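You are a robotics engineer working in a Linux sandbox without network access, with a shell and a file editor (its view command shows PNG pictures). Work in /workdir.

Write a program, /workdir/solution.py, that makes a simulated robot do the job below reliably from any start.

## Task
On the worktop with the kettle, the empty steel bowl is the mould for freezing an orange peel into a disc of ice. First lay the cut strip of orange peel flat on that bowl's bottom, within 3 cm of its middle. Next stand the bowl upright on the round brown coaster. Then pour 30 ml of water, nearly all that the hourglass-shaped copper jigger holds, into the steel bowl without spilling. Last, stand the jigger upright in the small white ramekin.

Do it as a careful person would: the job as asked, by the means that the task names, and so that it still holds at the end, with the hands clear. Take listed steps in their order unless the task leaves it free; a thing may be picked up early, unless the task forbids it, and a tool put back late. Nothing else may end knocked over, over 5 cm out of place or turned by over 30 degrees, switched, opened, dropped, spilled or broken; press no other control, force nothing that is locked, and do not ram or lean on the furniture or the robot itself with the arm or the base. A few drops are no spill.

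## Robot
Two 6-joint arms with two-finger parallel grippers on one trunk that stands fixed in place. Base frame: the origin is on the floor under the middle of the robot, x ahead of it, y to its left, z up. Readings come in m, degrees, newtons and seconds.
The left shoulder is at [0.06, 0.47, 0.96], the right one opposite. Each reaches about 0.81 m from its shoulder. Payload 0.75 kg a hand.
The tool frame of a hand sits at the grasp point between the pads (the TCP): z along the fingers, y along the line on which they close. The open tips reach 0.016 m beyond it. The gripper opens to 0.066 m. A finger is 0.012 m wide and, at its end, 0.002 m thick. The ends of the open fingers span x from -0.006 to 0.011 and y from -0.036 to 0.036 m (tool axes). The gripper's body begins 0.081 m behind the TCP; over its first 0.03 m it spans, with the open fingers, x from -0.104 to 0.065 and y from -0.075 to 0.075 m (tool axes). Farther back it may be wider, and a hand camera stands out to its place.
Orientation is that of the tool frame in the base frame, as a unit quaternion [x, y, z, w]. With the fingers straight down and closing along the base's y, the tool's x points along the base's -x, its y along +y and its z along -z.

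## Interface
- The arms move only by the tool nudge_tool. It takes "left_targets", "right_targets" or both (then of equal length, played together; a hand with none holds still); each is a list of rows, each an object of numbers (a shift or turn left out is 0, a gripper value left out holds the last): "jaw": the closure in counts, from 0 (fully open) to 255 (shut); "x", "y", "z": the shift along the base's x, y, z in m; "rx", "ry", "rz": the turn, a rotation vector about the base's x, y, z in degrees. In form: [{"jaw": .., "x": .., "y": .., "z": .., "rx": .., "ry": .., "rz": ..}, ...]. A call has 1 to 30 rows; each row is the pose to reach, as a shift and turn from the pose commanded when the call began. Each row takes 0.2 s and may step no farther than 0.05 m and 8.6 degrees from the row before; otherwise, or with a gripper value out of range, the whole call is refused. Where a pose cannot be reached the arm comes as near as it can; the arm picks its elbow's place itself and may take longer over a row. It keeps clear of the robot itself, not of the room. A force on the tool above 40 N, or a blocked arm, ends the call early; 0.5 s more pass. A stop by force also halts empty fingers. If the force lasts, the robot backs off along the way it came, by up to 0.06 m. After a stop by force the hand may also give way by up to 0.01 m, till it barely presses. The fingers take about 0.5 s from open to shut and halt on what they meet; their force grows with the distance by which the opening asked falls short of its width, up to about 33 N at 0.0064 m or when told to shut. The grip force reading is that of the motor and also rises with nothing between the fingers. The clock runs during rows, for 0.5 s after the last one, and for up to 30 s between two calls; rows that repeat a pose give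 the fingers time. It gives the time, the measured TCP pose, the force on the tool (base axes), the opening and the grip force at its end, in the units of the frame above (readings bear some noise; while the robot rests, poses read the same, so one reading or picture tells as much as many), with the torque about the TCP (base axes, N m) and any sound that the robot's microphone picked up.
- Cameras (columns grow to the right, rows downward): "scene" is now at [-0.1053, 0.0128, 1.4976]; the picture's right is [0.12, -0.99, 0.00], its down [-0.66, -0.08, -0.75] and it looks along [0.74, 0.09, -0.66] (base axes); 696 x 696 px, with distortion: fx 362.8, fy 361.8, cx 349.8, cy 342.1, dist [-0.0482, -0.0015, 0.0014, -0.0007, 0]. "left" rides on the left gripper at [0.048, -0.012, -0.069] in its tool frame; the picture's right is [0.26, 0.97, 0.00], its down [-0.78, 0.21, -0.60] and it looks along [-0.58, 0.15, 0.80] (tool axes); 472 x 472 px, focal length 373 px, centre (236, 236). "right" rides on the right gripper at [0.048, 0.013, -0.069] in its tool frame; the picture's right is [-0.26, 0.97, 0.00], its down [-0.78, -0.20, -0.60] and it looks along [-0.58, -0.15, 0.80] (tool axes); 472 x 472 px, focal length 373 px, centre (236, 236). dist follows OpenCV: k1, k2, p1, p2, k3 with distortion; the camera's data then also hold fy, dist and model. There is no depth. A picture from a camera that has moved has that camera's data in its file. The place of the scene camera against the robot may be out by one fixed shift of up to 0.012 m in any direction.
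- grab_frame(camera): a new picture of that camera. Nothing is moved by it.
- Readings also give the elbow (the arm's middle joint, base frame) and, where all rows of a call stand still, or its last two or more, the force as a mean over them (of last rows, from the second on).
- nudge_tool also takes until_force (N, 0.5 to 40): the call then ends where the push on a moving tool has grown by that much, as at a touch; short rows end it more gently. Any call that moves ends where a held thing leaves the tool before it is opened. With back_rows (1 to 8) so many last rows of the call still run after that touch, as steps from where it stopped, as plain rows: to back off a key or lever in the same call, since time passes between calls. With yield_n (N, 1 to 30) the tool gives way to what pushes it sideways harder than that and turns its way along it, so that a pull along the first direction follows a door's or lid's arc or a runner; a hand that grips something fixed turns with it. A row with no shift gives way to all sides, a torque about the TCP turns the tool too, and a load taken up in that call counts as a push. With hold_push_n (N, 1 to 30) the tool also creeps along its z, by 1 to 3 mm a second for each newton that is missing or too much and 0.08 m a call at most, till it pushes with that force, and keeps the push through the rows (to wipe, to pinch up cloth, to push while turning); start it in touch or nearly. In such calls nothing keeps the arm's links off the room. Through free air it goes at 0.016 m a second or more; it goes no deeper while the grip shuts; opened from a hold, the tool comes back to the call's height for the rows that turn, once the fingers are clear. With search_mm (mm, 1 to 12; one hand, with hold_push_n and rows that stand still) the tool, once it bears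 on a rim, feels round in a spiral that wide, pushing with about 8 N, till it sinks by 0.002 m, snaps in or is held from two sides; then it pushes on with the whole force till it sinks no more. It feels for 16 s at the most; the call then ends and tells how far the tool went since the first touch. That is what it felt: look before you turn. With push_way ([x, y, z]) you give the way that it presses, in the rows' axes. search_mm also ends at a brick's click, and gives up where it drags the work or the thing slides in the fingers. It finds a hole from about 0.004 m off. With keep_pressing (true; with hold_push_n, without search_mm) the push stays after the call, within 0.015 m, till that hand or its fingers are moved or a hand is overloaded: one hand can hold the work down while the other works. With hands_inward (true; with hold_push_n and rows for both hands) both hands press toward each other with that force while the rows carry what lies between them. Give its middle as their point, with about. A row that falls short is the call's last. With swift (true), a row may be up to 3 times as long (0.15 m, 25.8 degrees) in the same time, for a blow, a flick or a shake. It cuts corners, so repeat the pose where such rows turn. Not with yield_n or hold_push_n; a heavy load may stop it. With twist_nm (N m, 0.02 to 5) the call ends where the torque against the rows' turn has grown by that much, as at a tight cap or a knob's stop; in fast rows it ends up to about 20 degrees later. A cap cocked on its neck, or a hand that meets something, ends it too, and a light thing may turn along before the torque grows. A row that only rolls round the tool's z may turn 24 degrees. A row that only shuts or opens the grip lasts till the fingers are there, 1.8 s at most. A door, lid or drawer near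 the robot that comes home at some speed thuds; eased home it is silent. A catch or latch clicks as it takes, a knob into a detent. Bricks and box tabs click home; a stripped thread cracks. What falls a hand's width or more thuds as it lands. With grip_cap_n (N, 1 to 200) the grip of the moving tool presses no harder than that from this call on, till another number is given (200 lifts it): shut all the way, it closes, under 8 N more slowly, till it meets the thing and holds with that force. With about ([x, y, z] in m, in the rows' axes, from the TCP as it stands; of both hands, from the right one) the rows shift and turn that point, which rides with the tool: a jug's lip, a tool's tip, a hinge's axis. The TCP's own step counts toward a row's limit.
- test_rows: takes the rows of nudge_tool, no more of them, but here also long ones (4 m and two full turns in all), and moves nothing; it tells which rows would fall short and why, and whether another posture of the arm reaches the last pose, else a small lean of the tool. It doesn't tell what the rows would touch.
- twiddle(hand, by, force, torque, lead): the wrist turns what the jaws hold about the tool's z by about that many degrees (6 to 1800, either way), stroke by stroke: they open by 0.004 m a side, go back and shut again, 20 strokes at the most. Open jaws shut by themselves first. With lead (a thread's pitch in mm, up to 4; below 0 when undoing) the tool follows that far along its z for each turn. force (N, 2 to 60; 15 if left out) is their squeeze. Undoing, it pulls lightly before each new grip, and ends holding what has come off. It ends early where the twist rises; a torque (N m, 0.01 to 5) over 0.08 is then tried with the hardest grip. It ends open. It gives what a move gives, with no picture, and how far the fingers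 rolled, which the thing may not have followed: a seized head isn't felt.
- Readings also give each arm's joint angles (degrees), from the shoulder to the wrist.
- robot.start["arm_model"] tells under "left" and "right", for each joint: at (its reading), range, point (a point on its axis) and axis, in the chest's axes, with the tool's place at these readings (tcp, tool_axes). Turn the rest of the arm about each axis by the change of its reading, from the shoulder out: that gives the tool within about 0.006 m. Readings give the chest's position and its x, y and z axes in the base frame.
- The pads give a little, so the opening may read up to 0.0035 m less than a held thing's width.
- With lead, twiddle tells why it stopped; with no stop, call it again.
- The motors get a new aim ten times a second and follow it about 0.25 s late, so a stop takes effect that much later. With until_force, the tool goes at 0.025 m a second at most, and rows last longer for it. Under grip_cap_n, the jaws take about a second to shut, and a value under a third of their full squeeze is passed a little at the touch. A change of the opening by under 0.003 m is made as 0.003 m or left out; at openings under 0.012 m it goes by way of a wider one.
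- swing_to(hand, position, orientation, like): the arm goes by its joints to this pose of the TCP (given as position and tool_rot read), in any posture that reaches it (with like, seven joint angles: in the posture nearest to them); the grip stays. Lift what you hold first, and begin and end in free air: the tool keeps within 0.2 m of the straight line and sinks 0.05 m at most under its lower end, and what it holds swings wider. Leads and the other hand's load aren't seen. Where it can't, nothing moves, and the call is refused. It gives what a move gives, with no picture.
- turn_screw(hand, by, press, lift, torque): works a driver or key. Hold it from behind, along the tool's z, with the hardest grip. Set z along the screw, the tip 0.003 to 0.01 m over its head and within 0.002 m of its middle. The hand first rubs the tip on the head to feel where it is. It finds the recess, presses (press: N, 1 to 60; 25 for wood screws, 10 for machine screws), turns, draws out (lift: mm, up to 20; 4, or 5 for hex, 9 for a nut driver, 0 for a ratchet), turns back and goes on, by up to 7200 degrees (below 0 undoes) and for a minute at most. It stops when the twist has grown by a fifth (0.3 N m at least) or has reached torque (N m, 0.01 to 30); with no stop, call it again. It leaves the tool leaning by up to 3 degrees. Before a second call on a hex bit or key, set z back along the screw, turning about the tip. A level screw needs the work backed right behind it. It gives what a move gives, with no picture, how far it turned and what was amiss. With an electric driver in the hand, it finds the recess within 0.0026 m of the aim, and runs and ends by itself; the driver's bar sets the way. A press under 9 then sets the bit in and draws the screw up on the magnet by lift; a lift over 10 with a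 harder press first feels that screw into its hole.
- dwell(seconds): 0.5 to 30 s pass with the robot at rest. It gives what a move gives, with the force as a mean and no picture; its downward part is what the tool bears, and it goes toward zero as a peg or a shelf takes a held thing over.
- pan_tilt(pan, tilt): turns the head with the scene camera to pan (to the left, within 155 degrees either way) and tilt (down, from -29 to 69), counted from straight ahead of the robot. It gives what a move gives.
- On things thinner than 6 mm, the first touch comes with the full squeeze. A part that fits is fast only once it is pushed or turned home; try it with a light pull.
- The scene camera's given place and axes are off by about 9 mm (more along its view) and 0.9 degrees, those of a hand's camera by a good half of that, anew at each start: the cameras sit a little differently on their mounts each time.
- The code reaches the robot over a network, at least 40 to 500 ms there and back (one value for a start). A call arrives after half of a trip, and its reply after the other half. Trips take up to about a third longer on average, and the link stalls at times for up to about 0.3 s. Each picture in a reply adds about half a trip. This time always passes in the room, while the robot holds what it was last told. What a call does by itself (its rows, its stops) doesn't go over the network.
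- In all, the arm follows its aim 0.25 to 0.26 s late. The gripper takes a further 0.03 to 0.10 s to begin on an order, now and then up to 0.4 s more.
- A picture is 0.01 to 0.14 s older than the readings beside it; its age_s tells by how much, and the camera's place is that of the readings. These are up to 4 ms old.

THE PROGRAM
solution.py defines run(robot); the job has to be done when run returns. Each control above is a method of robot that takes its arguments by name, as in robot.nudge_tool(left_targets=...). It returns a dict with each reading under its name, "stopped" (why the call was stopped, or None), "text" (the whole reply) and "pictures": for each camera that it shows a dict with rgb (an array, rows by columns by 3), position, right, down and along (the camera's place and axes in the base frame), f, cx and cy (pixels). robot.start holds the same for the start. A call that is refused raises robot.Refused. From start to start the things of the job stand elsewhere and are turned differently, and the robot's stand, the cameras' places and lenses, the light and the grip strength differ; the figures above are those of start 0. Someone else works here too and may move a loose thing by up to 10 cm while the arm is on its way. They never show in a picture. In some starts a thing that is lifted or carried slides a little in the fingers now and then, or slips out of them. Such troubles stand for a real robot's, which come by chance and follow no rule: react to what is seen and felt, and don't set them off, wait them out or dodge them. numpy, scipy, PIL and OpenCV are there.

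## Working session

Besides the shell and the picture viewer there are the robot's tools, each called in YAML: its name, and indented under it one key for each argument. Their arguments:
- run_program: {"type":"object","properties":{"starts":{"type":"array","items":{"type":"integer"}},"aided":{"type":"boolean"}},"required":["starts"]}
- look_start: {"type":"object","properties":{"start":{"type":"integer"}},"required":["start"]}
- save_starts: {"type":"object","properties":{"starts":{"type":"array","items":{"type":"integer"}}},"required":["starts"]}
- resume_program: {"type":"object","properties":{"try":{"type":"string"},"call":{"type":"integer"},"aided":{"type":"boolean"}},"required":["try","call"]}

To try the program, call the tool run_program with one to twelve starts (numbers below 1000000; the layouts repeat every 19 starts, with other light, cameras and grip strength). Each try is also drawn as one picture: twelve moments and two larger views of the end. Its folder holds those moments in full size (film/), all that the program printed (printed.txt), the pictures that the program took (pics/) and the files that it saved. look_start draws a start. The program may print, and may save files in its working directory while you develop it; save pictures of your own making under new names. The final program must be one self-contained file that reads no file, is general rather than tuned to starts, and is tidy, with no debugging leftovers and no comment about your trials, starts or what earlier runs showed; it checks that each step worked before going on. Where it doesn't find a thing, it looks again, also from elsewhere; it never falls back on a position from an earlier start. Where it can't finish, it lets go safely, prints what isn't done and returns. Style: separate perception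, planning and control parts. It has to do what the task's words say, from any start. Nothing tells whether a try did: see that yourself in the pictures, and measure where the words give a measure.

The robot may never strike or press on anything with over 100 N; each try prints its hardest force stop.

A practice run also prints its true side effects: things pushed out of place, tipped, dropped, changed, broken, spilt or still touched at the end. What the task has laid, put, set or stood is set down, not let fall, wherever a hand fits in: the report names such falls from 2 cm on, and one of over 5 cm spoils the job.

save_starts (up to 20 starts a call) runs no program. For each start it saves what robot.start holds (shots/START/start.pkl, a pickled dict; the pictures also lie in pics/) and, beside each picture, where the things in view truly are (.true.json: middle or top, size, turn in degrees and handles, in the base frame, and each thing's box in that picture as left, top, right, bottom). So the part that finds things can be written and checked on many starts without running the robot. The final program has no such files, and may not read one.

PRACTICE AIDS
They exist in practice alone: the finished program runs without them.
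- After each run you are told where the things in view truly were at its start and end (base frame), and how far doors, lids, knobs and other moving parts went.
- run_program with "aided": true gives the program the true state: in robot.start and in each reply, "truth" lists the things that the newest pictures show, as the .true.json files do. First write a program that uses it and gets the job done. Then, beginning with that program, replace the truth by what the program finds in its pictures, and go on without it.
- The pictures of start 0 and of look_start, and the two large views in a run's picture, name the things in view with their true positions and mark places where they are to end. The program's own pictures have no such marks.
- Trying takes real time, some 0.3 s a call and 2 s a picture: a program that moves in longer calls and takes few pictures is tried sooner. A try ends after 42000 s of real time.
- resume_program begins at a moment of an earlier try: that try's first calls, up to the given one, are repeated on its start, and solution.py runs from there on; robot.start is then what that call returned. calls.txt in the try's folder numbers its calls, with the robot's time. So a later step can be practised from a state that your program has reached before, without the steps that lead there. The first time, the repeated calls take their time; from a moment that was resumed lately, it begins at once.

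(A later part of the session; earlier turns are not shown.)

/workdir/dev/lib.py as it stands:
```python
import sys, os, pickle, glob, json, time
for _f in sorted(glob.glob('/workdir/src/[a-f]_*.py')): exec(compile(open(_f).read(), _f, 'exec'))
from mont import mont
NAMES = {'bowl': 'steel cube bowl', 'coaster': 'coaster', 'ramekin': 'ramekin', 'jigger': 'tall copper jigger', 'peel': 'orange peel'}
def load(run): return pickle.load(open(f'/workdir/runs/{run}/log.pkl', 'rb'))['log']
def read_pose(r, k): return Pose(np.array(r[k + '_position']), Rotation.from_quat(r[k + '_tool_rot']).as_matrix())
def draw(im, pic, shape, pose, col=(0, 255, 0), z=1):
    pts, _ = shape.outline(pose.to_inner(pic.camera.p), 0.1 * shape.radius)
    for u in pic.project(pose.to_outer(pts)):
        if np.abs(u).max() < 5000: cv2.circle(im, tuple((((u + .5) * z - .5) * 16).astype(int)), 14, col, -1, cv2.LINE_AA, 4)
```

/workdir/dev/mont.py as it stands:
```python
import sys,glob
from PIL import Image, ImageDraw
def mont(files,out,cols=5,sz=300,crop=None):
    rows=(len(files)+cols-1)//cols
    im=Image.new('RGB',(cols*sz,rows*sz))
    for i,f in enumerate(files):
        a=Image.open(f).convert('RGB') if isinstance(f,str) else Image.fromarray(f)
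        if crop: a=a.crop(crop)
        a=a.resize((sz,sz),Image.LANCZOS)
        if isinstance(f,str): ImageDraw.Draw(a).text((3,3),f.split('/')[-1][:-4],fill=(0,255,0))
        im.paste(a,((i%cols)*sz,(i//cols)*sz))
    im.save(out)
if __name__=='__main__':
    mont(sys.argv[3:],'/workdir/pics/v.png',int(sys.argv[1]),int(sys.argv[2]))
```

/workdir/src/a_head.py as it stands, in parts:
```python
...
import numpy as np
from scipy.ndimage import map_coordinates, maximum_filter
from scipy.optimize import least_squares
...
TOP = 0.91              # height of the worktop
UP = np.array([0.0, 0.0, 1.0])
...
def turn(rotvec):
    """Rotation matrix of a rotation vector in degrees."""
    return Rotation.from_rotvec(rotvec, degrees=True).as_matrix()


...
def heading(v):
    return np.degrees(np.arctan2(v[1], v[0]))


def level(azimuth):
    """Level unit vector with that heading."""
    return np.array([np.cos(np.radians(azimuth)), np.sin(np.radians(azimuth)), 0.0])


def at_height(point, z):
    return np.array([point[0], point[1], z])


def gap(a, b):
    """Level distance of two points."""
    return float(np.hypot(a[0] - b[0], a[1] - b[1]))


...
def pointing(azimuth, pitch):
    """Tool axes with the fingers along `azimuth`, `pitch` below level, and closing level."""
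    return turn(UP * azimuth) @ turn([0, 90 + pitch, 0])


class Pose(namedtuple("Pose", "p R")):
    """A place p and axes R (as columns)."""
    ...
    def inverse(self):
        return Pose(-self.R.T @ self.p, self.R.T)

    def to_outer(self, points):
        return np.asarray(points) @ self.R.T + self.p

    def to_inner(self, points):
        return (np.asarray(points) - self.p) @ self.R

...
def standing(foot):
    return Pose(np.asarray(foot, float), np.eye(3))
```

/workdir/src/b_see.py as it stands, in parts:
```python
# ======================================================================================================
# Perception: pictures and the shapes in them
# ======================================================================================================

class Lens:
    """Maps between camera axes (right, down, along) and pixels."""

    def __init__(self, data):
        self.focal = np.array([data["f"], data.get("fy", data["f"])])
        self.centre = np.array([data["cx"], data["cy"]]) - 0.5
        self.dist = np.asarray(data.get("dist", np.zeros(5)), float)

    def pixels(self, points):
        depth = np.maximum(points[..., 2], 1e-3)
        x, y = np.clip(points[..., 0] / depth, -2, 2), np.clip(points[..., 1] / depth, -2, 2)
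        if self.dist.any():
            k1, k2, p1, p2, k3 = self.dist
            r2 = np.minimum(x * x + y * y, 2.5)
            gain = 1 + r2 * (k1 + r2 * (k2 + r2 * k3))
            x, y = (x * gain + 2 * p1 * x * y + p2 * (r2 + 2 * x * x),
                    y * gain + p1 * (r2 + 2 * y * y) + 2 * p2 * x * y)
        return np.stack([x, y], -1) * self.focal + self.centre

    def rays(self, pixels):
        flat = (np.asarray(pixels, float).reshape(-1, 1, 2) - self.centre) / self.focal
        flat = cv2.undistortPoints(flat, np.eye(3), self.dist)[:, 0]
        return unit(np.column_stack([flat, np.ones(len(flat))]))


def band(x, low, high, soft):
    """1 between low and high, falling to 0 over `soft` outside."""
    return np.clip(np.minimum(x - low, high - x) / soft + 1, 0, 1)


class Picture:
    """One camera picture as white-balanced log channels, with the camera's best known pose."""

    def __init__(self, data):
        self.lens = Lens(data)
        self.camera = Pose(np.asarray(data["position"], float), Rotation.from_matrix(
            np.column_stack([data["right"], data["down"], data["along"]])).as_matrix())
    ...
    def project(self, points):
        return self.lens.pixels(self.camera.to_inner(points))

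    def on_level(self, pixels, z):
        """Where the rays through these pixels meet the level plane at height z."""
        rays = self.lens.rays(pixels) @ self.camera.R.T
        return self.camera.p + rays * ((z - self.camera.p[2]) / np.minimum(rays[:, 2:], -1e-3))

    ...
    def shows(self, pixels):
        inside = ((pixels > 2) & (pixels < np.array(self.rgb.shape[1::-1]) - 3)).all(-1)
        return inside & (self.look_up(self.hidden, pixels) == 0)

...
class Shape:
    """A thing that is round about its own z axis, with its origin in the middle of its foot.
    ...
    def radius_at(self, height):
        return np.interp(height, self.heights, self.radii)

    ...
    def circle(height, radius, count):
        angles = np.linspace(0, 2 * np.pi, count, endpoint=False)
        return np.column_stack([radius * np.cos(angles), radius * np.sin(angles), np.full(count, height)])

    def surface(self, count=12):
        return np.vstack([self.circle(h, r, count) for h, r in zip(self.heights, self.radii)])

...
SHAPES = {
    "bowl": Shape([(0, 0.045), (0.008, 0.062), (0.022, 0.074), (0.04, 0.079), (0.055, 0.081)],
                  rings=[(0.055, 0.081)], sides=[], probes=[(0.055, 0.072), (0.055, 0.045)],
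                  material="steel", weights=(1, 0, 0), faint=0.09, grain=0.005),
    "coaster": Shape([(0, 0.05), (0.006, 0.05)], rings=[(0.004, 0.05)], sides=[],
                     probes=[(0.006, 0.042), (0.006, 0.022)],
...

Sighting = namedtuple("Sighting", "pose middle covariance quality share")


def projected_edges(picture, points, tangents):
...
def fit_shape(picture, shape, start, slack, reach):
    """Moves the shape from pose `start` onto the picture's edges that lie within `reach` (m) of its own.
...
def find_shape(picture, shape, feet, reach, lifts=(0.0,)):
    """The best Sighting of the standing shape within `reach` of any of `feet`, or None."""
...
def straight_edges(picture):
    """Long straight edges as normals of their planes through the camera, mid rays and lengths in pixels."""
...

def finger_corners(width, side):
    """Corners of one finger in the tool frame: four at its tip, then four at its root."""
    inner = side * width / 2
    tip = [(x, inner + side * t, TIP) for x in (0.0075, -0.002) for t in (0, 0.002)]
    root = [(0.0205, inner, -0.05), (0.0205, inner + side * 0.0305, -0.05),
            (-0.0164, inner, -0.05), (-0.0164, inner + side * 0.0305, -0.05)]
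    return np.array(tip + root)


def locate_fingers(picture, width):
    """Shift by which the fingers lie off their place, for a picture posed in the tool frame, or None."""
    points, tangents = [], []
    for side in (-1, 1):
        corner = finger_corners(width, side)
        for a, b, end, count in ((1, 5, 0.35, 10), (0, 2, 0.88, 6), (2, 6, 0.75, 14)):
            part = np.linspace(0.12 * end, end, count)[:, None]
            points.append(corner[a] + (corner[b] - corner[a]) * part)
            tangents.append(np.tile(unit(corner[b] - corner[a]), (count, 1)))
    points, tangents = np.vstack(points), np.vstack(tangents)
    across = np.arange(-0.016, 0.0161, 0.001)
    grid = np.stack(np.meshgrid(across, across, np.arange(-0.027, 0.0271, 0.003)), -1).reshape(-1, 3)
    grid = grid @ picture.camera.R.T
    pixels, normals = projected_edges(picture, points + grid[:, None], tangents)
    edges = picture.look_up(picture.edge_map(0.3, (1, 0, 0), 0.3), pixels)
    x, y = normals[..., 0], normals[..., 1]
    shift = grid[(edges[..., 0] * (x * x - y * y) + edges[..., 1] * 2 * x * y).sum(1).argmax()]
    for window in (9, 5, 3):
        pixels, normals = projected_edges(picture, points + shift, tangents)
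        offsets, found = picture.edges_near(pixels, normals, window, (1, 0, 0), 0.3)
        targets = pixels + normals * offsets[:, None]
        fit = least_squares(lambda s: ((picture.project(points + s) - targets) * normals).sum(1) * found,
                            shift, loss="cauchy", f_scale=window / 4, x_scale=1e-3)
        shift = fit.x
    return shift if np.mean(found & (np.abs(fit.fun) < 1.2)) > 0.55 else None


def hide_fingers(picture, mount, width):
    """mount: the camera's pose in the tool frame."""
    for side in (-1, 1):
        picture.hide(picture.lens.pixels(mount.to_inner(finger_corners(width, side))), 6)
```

View /workdir/pics/v.png

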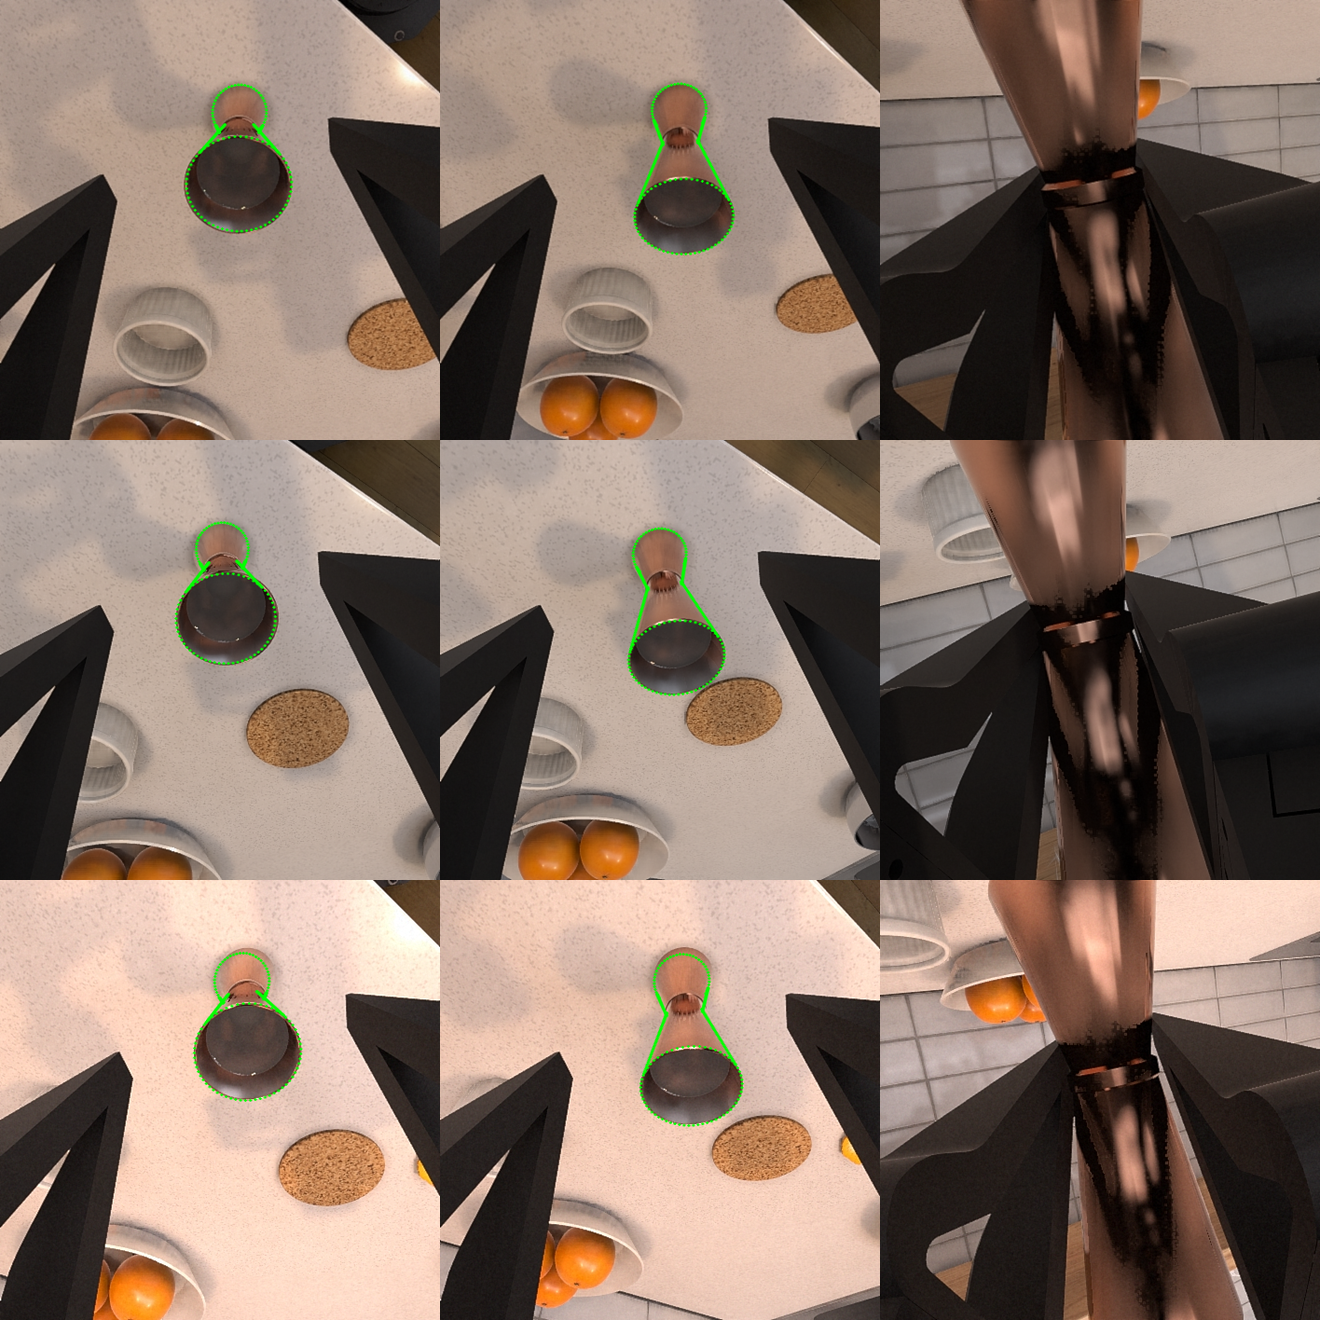

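```bash
cd /workdir && python3 - <<'E'
p='src/b_see.py'; s=open(p).read()
a=s.index('def finger_corners'); b=s.index('def locate_fingers')
fc=s[a:b]; s=s[:a]+s[b:]
a=s.index('def hide_fingers'); s=s[:a]
open(p,'w').write(s)
h=open('src/a_head.py').read().rstrip('\n')+'\n\n\n'
h+='''# ======================================================================================================
# The robot's build
# ======================================================================================================

SHOULDERS = {"left": np.array([0.06, 0.47, 0.96]), "right": np.array([0.06, -0.47, 0.96])}
UPPER_ARM, FOREARM, HAND, ELBOW_SET = 0.3059, 0.3, 0.1997, 11.27
JOINT_RANGE = np.array([[-170, 170], [-100, 66], [20, 172], [-168, 168], [13, 123], [-170, 170]])


def about_y(angle):
    c, s = np.cos(np.radians(angle)), np.sin(np.radians(angle))
    return np.array([[c, 0, s], [0, 1, 0], [-s, 0, c]])


def about_z(angle):
    c, s = np.cos(np.radians(angle)), np.sin(np.radians(angle))
    return np.array([[c, -s, 0], [s, c, 0], [0, 0, 1]])


def arm_chain(side, q):
    """Elbow, wrist and tool pose at the six joint angles q."""
    swing = about_z(q[0])
    forearm = swing @ about_y(q[1] + q[2])
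    tool = forearm @ about_z(q[3]) @ about_y(q[4]) @ about_z(q[5])
    elbow = SHOULDERS[side] + UPPER_ARM * (swing @ about_y(q[1] + ELBOW_SET))[:, 2]
    wrist = elbow + FOREARM * forearm[:, 2]
    return elbow, wrist, Pose(wrist + HAND * tool[:, 2], tool)


def tool_pose(side, q):
    return arm_chain(side, q)[2]


def joints_for(side, pose):
    """Joint angles with the elbow up; they lie outside JOINT_RANGE if the pose is out of reach."""
    wrist = pose.p - HAND * pose.R[:, 2] - SHOULDERS[side]
    bend = np.arccos(np.clip((wrist @ wrist - UPPER_ARM ** 2 - FOREARM ** 2) / (2 * UPPER_ARM * FOREARM), -1, 1))
    lean = (np.arctan2(np.hypot(*wrist[:2]), wrist[2])
            - np.arctan2(FOREARM * np.sin(bend), UPPER_ARM + FOREARM * np.cos(bend)))
    swing, lean, bend = heading(wrist), np.degrees(lean), np.degrees(bend)
    rest = (about_z(swing) @ about_y(lean + bend)).T @ pose.R
    roll = heading(rest[:, 2])
    rest = about_z(-roll) @ rest
    return np.array([swing, lean - ELBOW_SET, bend + ELBOW_SET, roll,
                     heading([rest[2, 2], rest[0, 2]]), heading([rest[1, 1], rest[1, 0]])])


def joint_room(q):
    """Least angle by which the joints stay inside their range."""
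    return float(np.minimum(q - JOINT_RANGE[:, 0], JOINT_RANGE[:, 1] - q).min())


def box_points(*ranges):
    return np.array(list(itertools.product(*(np.linspace(a, b, int((b - a) / 0.025) + 2) for a, b in ranges))))


GRIPPER_PARTS = [box_points((-0.03, 0.03), (-0.075, 0.075), (-0.111, -0.081)),      # rail
                 box_points((0.03, 0.068), (-0.033, 0.033), (-0.111, -0.062)),      # camera
                 box_points((-0.104, -0.03), (-0.03, 0.03), (-0.125, -0.081)),      # bracket
                 box_points((-0.04, 0.04), (-0.04, 0.04), (-0.21, -0.111))]         # motor


'''+fc+'''def finger_points(width):
    fingers = [finger_corners(width, side) for side in (-1, 1)]
    return np.vstack([c[:4] + (c[4:] - c[:4]) * part for c in fingers for part in np.linspace(0, 1.25, 8)])


def link_points(start, end):
    """Points that wrap one link of an arm."""
    corners = 0.028 * np.array(list(itertools.product((-1, 1), repeat=3)))
    return (np.linspace(start, end, 7)[:, None] + corners).reshape(-1, 3)


'''
h=h.replace("return turn(UP * azimuth) @ turn([0, 90 + pitch, 0])","return about_z(azimuth) @ about_y(90 + pitch)")
open('src/a_head.py','w').write(h)

s=open(p).read()
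s=s.replace('''}

Sighting =''','''    "kettle": Shape([(0, 0.0895), (0.02, 0.0895), (0.021, 0.078), (0.06, 0.076), (0.2, 0.062)],
                    rings=[(0.001, 0.0895), (0.2, 0.06)], sides=[(0.07, 0.19)], probes=[(0.012, 0.086), (0.205, 0.03)],
                    material="black", weights=(1, 0, 0), faint=0.15, grain=0.008),
}
FLOORS = {"bowl": 0.003, "coaster": 0.006, "ramekin": 0.008}     # height at which they bear other things

Sighting =''')
s+='''Patch = namedtuple("Patch", "middle outline whole")


def find_patches(picture, material, z):
    """The patches of a material as convex outlines on the level z, with their areas, largest first."""
    mask = ((picture.materials[material] > 0.5) & (picture.hidden == 0)).astype(np.uint8)
    mask = cv2.morphologyEx(mask, cv2.MORPH_CLOSE, np.ones((3, 3), np.uint8))
    patches = []
    for contour in cv2.findContours(mask, cv2.RETR_EXTERNAL, cv2.CHAIN_APPROX_NONE)[0]:
        if len(contour) < 20:
            continue
        outline = picture.on_level(cv2.convexHull(contour)[:, 0], z)
        moments = cv2.moments(np.float32(1000 * outline[:, :2]))
        if moments["m00"] > 0:
            middle = np.array([moments["m10"], moments["m01"]]) / moments["m00"] / 1000
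            fringe = contour + 3 * np.array([[1, 0], [-1, 0], [0, 1], [0, -1]])
            whole = picture.shows(fringe).all(1).mean() > 0.93
            patches.append((moments["m00"] / 1e6, Patch(at_height(middle, z), outline, whole)))
    return sorted(patches, key=lambda pair: -pair[0])


def find_peel(picture, near, reach):
    """The Patch of the peel within `reach` of the point `near`, or None."""
    for area, patch in find_patches(picture, "peel", near[2]):
        length = 2 * np.linalg.norm(patch.outline - patch.middle, axis=1).max()
        if 0.0011 < area < 0.0036 and length < 0.095 and gap(patch.middle, near) < reach:
            return patch
    return None


def long_axis(outline):
    """Heading across which an outline is narrowest, and its width there."""
    headings = np.arange(-90, 90, 2.0)
    widths = np.array([np.ptp(outline @ level(h + 90)) for h in headings])
    return headings[gaussian_filter1d(widths, 4, mode="wrap").argmin()], widths.min()


JIGGER_BOTTOM, JIGGER_WALL = 0.0507, 0.0007


def water_height(picture, pose):
    """Height of the water in the jigger at `pose` above its foot, or None if no clear line is seen."""
    shape, eye = SHAPES["jigger"], pose.to_inner(picture.camera.p)
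    away = np.array([level(heading(-eye) + a) for a in np.linspace(-65, 65, 40)])
    heights = np.arange(0.088, 0.1195, 0.00025)
    rings = (shape.radius_at(heights) - JIGGER_WALL)[:, None, None] * away + heights[:, None, None] * UP
    pixels = picture.project(pose.to_outer(rings))
    wall = np.dstack([map_coordinates(picture.channels[..., k], [pixels[..., 1], pixels[..., 0]], order=1)
                      for k in range(3)])
    step = np.linalg.norm(gaussian_filter1d(wall, 1.5, axis=0, order=1), axis=2)
    line = np.sqrt(step).mean(1)[heights < 0.116]
    return heights[line.argmax()] if line.max() > 1.3 * np.median(line) else None
'''
open(p,'w').write(s.rstrip('\n')+'\n\n\n')
h=open('src/a_head.py').read().replace("import map_coordinates, maximum_filter","import gaussian_filter1d, map_coordinates, maximum_filter")
open('src/a_head.py','w').write(h)
E
cat > src/c_world.py <<'E'
# ======================================================================================================
# Perception: what is known of the things, the cameras and the joints
# ======================================================================================================

THINGS = ("peel", "bowl", "coaster", "jigger", "ramekin")
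JOINT_SLOP = np.array([0.12, 0.2, 0.2, 0.5, 0.5, 0.6])      # share of a joint's error that varies with posture
Load = namedtuple("Load", "name pose")                      # a held thing and its pose in the tool frame


class World:
    """A Kalman filter over the errors of cameras and joints and the places of the things."""

    def __init__(self):
        spreads = {"room": [1.0], "scene camera": [0.012] * 3 + [1.0] * 3}
        for side in SHOULDERS:
            spreads[side + " camera"] = [0.007] * 3 + [0.55] * 3
            spreads[side + " joints"] = [0.7, 0.8, 0.8, 2, 2, 3]
            spreads[side + " slop"] = list(JOINT_SLOP)
        spreads.update({name: [1.0, 1.0] for name in THINGS})
        ends = np.cumsum([len(spread) for spread in spreads.values()])
        self.slots = {key: np.arange(end - len(spreads[key]), end) for key, end in zip(spreads, ends)}
        self.state = np.zeros(ends[-1])
        self.covariance = np.diag(np.concatenate(list(spreads.values())) ** 2)
        self.known = set()          # things whose place on the worktop is known
        self.fixtures = {}          # other obstacles, as (foot, radius, height)
        self.loads = {side: None for side in SHOULDERS}
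        self.peel_axis, self.peel_width = 0.0, 0.0

    def foot(self, name, state=None):
        return at_height((self.state if state is None else state)[self.slots[name]], self.floor_under(name))

    def floor_under(self, name):
        bearers = {"peel": ("bowl", "coaster"), "bowl": ("coaster",), "jigger": ("ramekin", "coaster")}
        for bearer in bearers.get(name, ()):
            apart = gap(self.state[self.slots[name]], self.state[self.slots[bearer]])
            if bearer in self.known and apart < SHAPES[bearer].radius:
                return self.floor_under(bearer) + FLOORS[bearer]
        return TOP

    def put(self, name, place, spread):
        self._blur(name, 0, spread)
        self.state[self.slots[name]] = place[:2]
        self.known.add(name)

    def joint_errors(self, side, state=None):
        state = self.state if state is None else state
        return state[self.slots[side + " joints"]] + state[self.slots[side + " slop"]]

    def arm_moved(self, side, degrees):
        keep = np.exp(-degrees / 40)
        self._blur(side + " slop", keep, JOINT_SLOP * np.sqrt(1 - keep ** 2))

    def head_moved(self):
        self._blur("scene camera", 1, [0.005] * 3 + [0.5] * 3)

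    def _blur(self, key, keep, spread):
        slot = self.slots[key]
        self.state[slot] *= keep
        self.covariance[slot] *= keep
        self.covariance[:, slot] *= keep
        self.covariance[slot, slot] += np.square(spread)

    def _slopes(self, keys, function, state):
        value = function(state)
        slopes = np.zeros((len(value), len(state)))
        for index in np.concatenate([self.slots[key] for key in keys]):
            nudged = state.copy()
            nudged[index] += 1e-4
            slopes[:, index] = (function(nudged) - value) / 1e-4
        return value, slopes

    def foresee(self, keys, function):
        """Value and covariance of a function of the state that depends on these slots."""
        value, slopes = self._slopes(keys, function, self.state)
        return value, slopes @ self.covariance @ slopes.T

    def surprise(self, keys, misses):
        value, spread = self.foresee(keys, misses)
        return float(np.sqrt(value @ np.linalg.solve(spread + np.eye(len(value)), value)))

    def correct(self, keys, misses, softness=(None, None)):
        """Takes in a measurement; misses(state) is counted in its standard deviations.

        There is one pass for each softness: the size from which on a miss counts as an outlier.
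        """
        state = self.state
        for soft in softness:
            value, slopes = self._slopes(keys, misses, state)
            noise = np.ones(len(value)) if soft is None else 1 + (value / soft) ** 2
            spread = slopes @ self.covariance @ slopes.T + np.diag(noise)
            gain = np.linalg.solve(spread, slopes @ self.covariance).T
            state = self.state + gain @ (slopes @ (state - self.state) - value)
        covariance = self.covariance - gain @ slopes @ self.covariance
        self.state, self.covariance = state, (covariance + covariance.T) / 2


class View:
    """A picture that is tied to the World: it is posed by the World's state and corrects it."""

    WORKTOP = [(x, y) for x in (0.33, 0.53, 0.73) for y in (-0.4, -0.2, 0.0, 0.2, 0.4)]

    def __init__(self, picture, world, camera, mount):
        self.picture, self.world, self.camera, self.mount = picture, world, camera, mount
        self.carrier = picture.camera @ mount.inverse()
        self.keys = [camera + " camera"]
        if camera in SHOULDERS:
            self.keys += [camera + " joints", camera + " slop"]
            self.joints = joints_for(camera, self.carrier)
        self.sightings = {}
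        self.repose()

    def mount_at(self, state):
        error = state[self.world.slots[self.camera + " camera"]]
        return Pose(error[:3], turn(error[3:])) @ self.mount

    def camera_at(self, state):
        if self.camera not in SHOULDERS:
            return self.carrier @ self.mount_at(state)
        return tool_pose(self.camera, self.joints + self.world.joint_errors(self.camera, state)) @ self.mount_at(state)

    def repose(self):
        self.picture.camera = self.camera_at(self.world.state)

    def hide(self, points, margin):
        if self.picture.camera.to_inner(points)[:, 2].min() > 0.005:
            self.picture.hide(self.picture.project(points), margin)

    def use_fingers(self, width):
        """Corrects the hand camera's mount by where the fingers show; tells whether they were found."""
        mount = self.picture.camera = self.mount_at(self.world.state)
        shift = locate_fingers(self.picture, width)
        if shift is not None:
            seen = mount.to_inner(shift)

            def misses(state):
                return (self.mount_at(state).to_inner(np.zeros(3)) - seen) / 0.001

            if self.world.surprise(self.keys[:1], misses) < 5:
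                self.world.correct(self.keys[:1], misses)
        self.repose()
        return shift is not None

    def use_straight_edges(self):
        """Corrects the camera's turn by the edges that run along the room's axes."""
        normals, mids, lengths = straight_edges(self.picture)
        keys = self.keys + ["room"]

        def slants(state):
            axes = about_z(state[self.world.slots["room"][0]]) @ self.camera_at(state).R
            return normals @ axes.T / np.sqrt(1.05 - (mids @ axes.T) ** 2)

        if len(lengths) < 2:
            return
        slant, spread = self.world.foresee(keys, lambda state: slants(state).ravel())
        noise = 0.004 + 0.35 / lengths
        doubt = np.sqrt(np.diag(spread)).reshape(-1, 3)
        off = np.abs(slant).reshape(-1, 3) / np.hypot(doubt, noise[:, None])
        rows = np.flatnonzero((off.min(1) < 3) & (np.sort(off, axis=1)[:, 1] > 3))
        axes = off.argmin(1)[rows]
        if len(rows) >= 2 and (len(rows) >= 6 or doubt[rows, axes].max() < 0.025):
            noise = noise[rows] * np.sqrt(np.maximum(1, np.bincount(axes)[axes] / 10))
            self.world.correct(keys, lambda state: slants(state)[rows, axes] / noise, (4, 2, 1, 1))
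            self.repose()

    def _points(self, name):
        foot = self.world.foot(name)
        return foot + (Shape.circle(0.005, 0.03, 8) if name == "peel" else SHAPES[name].surface())

    def _share_shown(self, name):
        points = self._points(name)
        return (self.picture.shows(self.picture.project(points))
                & (self.picture.camera.to_inner(points)[:, 2] > 0.02)).mean()

    def _measure(self, name, feet, reach, lifts, least):
        """A point of the thing as (its place, its height over the foot, its covariance), or None."""
        if name == "peel":
            patch = find_peel(self.picture, feet[0] + UP * 0.005, reach if len(feet) == 1 else 0.6)
            if not (patch and patch.whole):
                return None
            way = patch.middle - self.picture.camera.p
            if self.camera in SHOULDERS or name not in self.world.known:
                self.world.peel_axis, self.world.peel_width = long_axis(patch.outline)
            return patch.middle, 0.005, np.outer(way, way) * 0.2 ** 2 + np.eye(3) * 0.0015 ** 2
        found = find_shape(self.picture, SHAPES[name], feet, reach, lifts)
        if not found or found[1] < least or found[0].quality < 0.3 or found[0].share < 0.2:
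            return None
        seen = self.sightings[name] = found[0]
        return seen.pose.to_outer(UP * seen.middle), seen.middle, seen.covariance

    def _take_in(self, name, point, height, covariance):
        camera, keys = self.picture.camera, self.keys + [name]
        seen = camera.to_inner(point)
        covariance = (camera.R.T @ covariance @ camera.R + np.outer(seen, seen) * 0.012 ** 2
                      + np.eye(3) * (0.0007 + 0.002 * seen[2]) ** 2)
        whiten = np.linalg.inv(np.linalg.cholesky(covariance))

        def misses(state):
            return whiten @ (self.camera_at(state).to_inner(self.world.foot(name, state) + UP * height) - seen)

        if name not in self.world.known or self.world.surprise(keys, misses) > 4:
            self.world.put(name, point, 0.1)
            if self.world.surprise(keys, misses) > 3:
                whiten = whiten / self.world.surprise(keys, misses)
        self.world.correct(keys, misses)
        self.repose()

    def _spot(self, name, wanted):
        """Looks for one thing: at its place, then round about, and on the whole worktop if it is lost."""
        found = None
        if name in self.world.known:
            foot, shown = self.world.foot(name), self._share_shown(name)
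            _, spread = self.world.foresee(self.keys + [name],
                                           lambda state: self.camera_at(state).to_inner(self.world.foot(name, state)))
            reach = np.clip(2.5 * np.sqrt(np.trace(spread)), 0.012, 0.05)
            lifts = np.arange(-1, 1.1, 0.5) * reach / 2 if reach > 0.02 else (0.0,)
            if shown > 0.15:
                found = self._measure(name, [foot], reach + 0.01 * (name == "peel"), lifts, 0.1)
            if not found and (wanted or shown > 0.7):
                found = self._measure(name, [foot], 0.125, (0.0,), 0.2)
        elif wanted:
            feet = sorted((at_height(spot, TOP) for spot in self.WORKTOP), key=lambda foot: gap(foot, (0.5, 0)))
            found = self._measure(name, feet, 0.1, (-0.01, 0.01), 0.17)
        if found:
            self._take_in(name, *found)
        return bool(found)

    def spot_things(self, wanted):
        """Takes in all things that show, the nearest first, and returns their names."""
        def distance(name):
            if name not in self.world.known:
                return 10
            top = self._points(name)[:, 2].max()
            nested = 0.06 * (name in ("peel", "jigger"))
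            return np.linalg.norm(at_height(self.world.foot(name), top) - self.picture.camera.p) - nested

        seen = set()
        for name in sorted(THINGS, key=distance):
            if self._spot(name, name in wanted):
                seen.add(name)
                if name != "peel":
                    self.hide(self._points(name), 1)
        return seen

    def spot_fixtures(self):
        feet = [at_height(spot, TOP) for spot in self.WORKTOP + [(0.53, -0.6), (0.73, -0.6)]]
        kettle = find_shape(self.picture, SHAPES["kettle"], feet, 0.1)
        if kettle and kettle[1] > 0.08:
            self.world.fixtures["kettle"] = (kettle[0].pose.p, 0.11, 0.25)
        fruit = [patch.middle for area, patch in find_patches(self.picture, "fruit", TOP + 0.06)
                 if area > 0.004 and np.linalg.norm(patch.middle[:2]) < 1.1]
        if fruit:
            self.world.fixtures["fruit"] = (at_height(fruit[0], TOP), 0.115, 0.09)


class Eyes:
    """Takes pictures and brings the World up to date with them."""

    def __init__(self, link, world):
        self.link, self.world = link, world
        self.mounts = {}
        self.finger_checks = {side: 0 for side in SHOULDERS}

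    def view(self, camera):
        """A new View in which the robot and what it holds are marked as hidden."""
        picture = Picture(self.link.picture(camera))
        if camera not in SHOULDERS:
            view = View(picture, self.world, camera, Pose(np.zeros(3), picture.camera.R))
            for side in SHOULDERS:
                elbow, wrist, tool = arm_chain(side, self.true_joints(side))
                for part in [link_points(SHOULDERS[side], elbow), link_points(elbow, wrist)]:
                    view.hide(part, 2)
                for part in GRIPPER_PARTS:
                    view.hide(tool.to_outer(part), 2)
        else:
            if camera not in self.mounts:
                self.mounts[camera] = self.link.pose(camera).inverse() @ picture.camera
            view = View(picture, self.world, camera, self.mounts[camera])
            if self.finger_checks[camera] < 3 and self.link.width(camera) > 0.045 and not self.world.loads[camera]:
                self.finger_checks[camera] += view.use_fingers(self.link.width(camera))
        for side in [camera] if camera in SHOULDERS else SHOULDERS:
            tool = tool_pose(side, self.true_joints(side))
            for finger in (-1, 1):
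                view.hide(tool.to_outer(finger_corners(self.link.width(side), finger)), 6 if side == camera else 2)
        return view

    def true_joints(self, side):
        return joints_for(side, self.link.pose(side)) + self.world.joint_errors(side)

    def look(self, camera, *wanted):
        """Looks at all things, and harder for the wanted ones; returns the View and the names of those seen."""
        view = self.view(camera)
        for side, load in self.world.loads.items():
            if load and camera in (side, "scene"):
                self._check_load(view, side, load)
        if camera not in SHOULDERS:
            view.use_straight_edges()
        seen = view.spot_things(wanted)
        if camera in SHOULDERS:
            view.use_straight_edges()
        return view, seen

    def _check_load(self, view, side, load):
        """Follows a held thing that has slid in the fingers, and marks it as hidden."""
        tool = tool_pose(side, self.true_joints(side))
        if load.name == "peel":
            view.hide((tool @ load.pose).to_outer(box_points((-0.035, 0.035), (-0.025, 0.025), (0, 0.01))), 3)
            return
        shape, pose = SHAPES[load.name], tool @ load.pose
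        if load.name == "jigger" and view.camera == side:
            seen = fit_shape(view.picture, shape, pose, [0.003] * 3 + [3, 5], 0.004)
            if seen and seen.quality > 0.2:
                pose = seen.pose
                self.world.loads[side] = Load(load.name, tool.inverse() @ pose)
        view.hide(pose.to_outer(shape.surface()), 3)


E
cat > dev/s1.py <<'E'
from lib import *
np.set_printoptions(suppress=True,linewidth=200)
class L0:
    def __init__(s,d): s.d=d
    def picture(s,c): return s.d['pictures'][c]
    def pose(s,k): return read_pose(s.d,k)
    def width(s,k): return s.d[k+'_width']
out=[]
for i in range(19):
    d=pickle.load(open(f'../shots/{i}/start.pkl','rb')); T={t['name']:t for t in json.load(open(f'../shots/{i}/pics/000_scene.true.json'))['things']}
    w=World(); e=Eyes(L0(d),w); t0=time.time(); v,seen=e.look('scene',*THINGS); t1=time.time(); v.spot_fixtures()
    s=' '.join(n[0]+str(((w.foot(n)-T[NAMES[n]]['centre'])[:2]*1000).round().astype(int)) if n in seen else n[0]+'-----' for n in THINGS)
    kb=T.get('kettle base'); k=w.fixtures.get('kettle'); f=w.fixtures.get('fruit')
    print(i,s,'K',k and k[0].round(3),kb and kb['centre'][:2],'F',f and f[0][:2].round(2),w.peel_axis,round(w.peel_width,3),'%.1f %.1f'%(t1-t0,time.time()-t1))
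    im=v.picture.rgb.copy(); im[v.picture.hidden>0]//=2
    if k: draw(im,v.picture,SHAPES['kettle'],standing(k[0]))
    out.append(im)
mont(out[:6],'../pics/v.png',3,520)
E
cd dev && python3 s1.py
```

```text
0 p[ 6 -1] b[ 5 -1] c[ 4 -2] j[ 7 -6] r[ 3 -3] K [ 0.694 -0.434  0.921] [0.671, -0.418] F [ 0.8  -0.07] 22.0 0.044 3.3 0.1
1 p[ 413 -124] b[-44 -19] c[1 6] j[1 2] r[1 3] K [ 0.636 -0.323  0.924] [0.621, -0.318] F [0.75 0.03] 6.0 0.057 3.3 0.1
2 p[-3  0] b[-101 -611] c[-5  0] j[-2 -1] r[-6  0] K None None F None 22.0 0.044 2.8 0.1
3 p[19  7] b[18  9] c[17  8] j[19  7] r[18  7] K [ 0.61  -0.372  0.919] [0.571, -0.368] F [ 0.71 -0.01] 22.0 0.043 3.3 0.1
4 p[3 6] b[3 5] c[2 5] j[2 5] r[1 3] K [ 0.589 -0.374  0.92 ] [0.571, -0.368] F [ 0.69 -0.02] 22.0 0.043 3.3 0.1
5 p[11 -2] b[11 -2] c[ 9 -3] j[13 -5] r[10 -3] K [ 0.6   -0.383  0.918] [0.571, -0.368] F [ 0.7  -0.02] 24.0 0.043 3.8 0.1
6 p[9 1] b[7 1] c[ 7 -1] j[ 8 -2] r[ 8 -2] K [ 0.693 -0.38   0.921] None F [ 0.8  -0.02] 22.0 0.043 3.0 0.1
7 p[ 7 -1] b[7 0] c[ 6 -3] j[ 6 -6] r[ 6 -4] K [ 0.582 -0.428  0.908] None F [ 0.69 -0.04] 24.0 0.038 2.9 0.1
8 p[-14  -5] b[-14  -5] c[-14  -7] j[-12  -9] r[-14  -9] K [ 0.571 -0.386  0.923] [0.571, -0.368] F [ 0.68 -0.03] 22.0 0.044 3.1 0.1
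9 p[17  1] b[19  3] c[17  0] j[17 -3] r[16 -4] K [ 0.599 -0.33   0.925] [0.571, -0.318] F [0.71 0.03] 22.0 0.042 3.9 0.1
10 p[-5 -5] b[  20 -674] c[-8 -6] j[-6 -7] r[-8 -7] K [ 0.68  -0.335  0.919] None F [0.78 0.02] 24.0 0.044 3.3 0.1
11 p[ 4 -1] b[7 2] c[ 4 -3] j[ 6 -6] r[ 2 -8] K [ 0.634 -0.384  0.927] [0.621, -0.368] F [ 0.75 -0.03] 22.0 0.043 3.1 0.1
12 p[ -2 -11] b[-3 -9] c[ -5 -12] j[ -3 -16] r[ -4 -14] K [ 0.631 -0.393  0.923] [0.621, -0.368] F [ 0.74 -0.03] 22.0 0.043 3.5 0.1
13 p[-9 -1] b[-12   0] c[-11  -2] j[-7 -3] r[-9 -2] K [ 0.616 -0.373  0.909] None F [ 0.73 -0.01] 24.0 0.044 2.9 0.1
14 p[11 -4] b[10 -3] c[10 -5] j[14 -7] r[16 -3] K [ 0.649 -0.436  0.922] [0.621, -0.418] F [ 0.76 -0.08] 22.0 0.042 2.9 0.1
15 p[11  5] b[14  6] c[9 3] j[10  3] r[9 2] K [ 0.697 -0.377  0.919] None F [ 0.8  -0.02] 20.0 0.041 3.1 0.1
16 p[11  8] b[11  9] c[9 7] j[10  3] r[8 5] K [ 0.593 -0.373  0.923] [0.571, -0.368] F [ 0.7  -0.02] 22.0 0.044 3.1 0.1
17 p[20 -1] b[19  3] c[20 -3] j[22 -7] r[23 -9] K [ 0.601 -0.435  0.927] [0.571, -0.418] F [ 0.72 -0.07] 22.0 0.044 3.1 0.1
18 p[ 0 -1] b[-1  0] c[-2 -3] j[-2 -5] r[-2 -6] K [ 0.669 -0.407  0.904] [0.621, -0.368] F [ 0.74 -0.03] 22.0 0.043 3.4 0.1
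```

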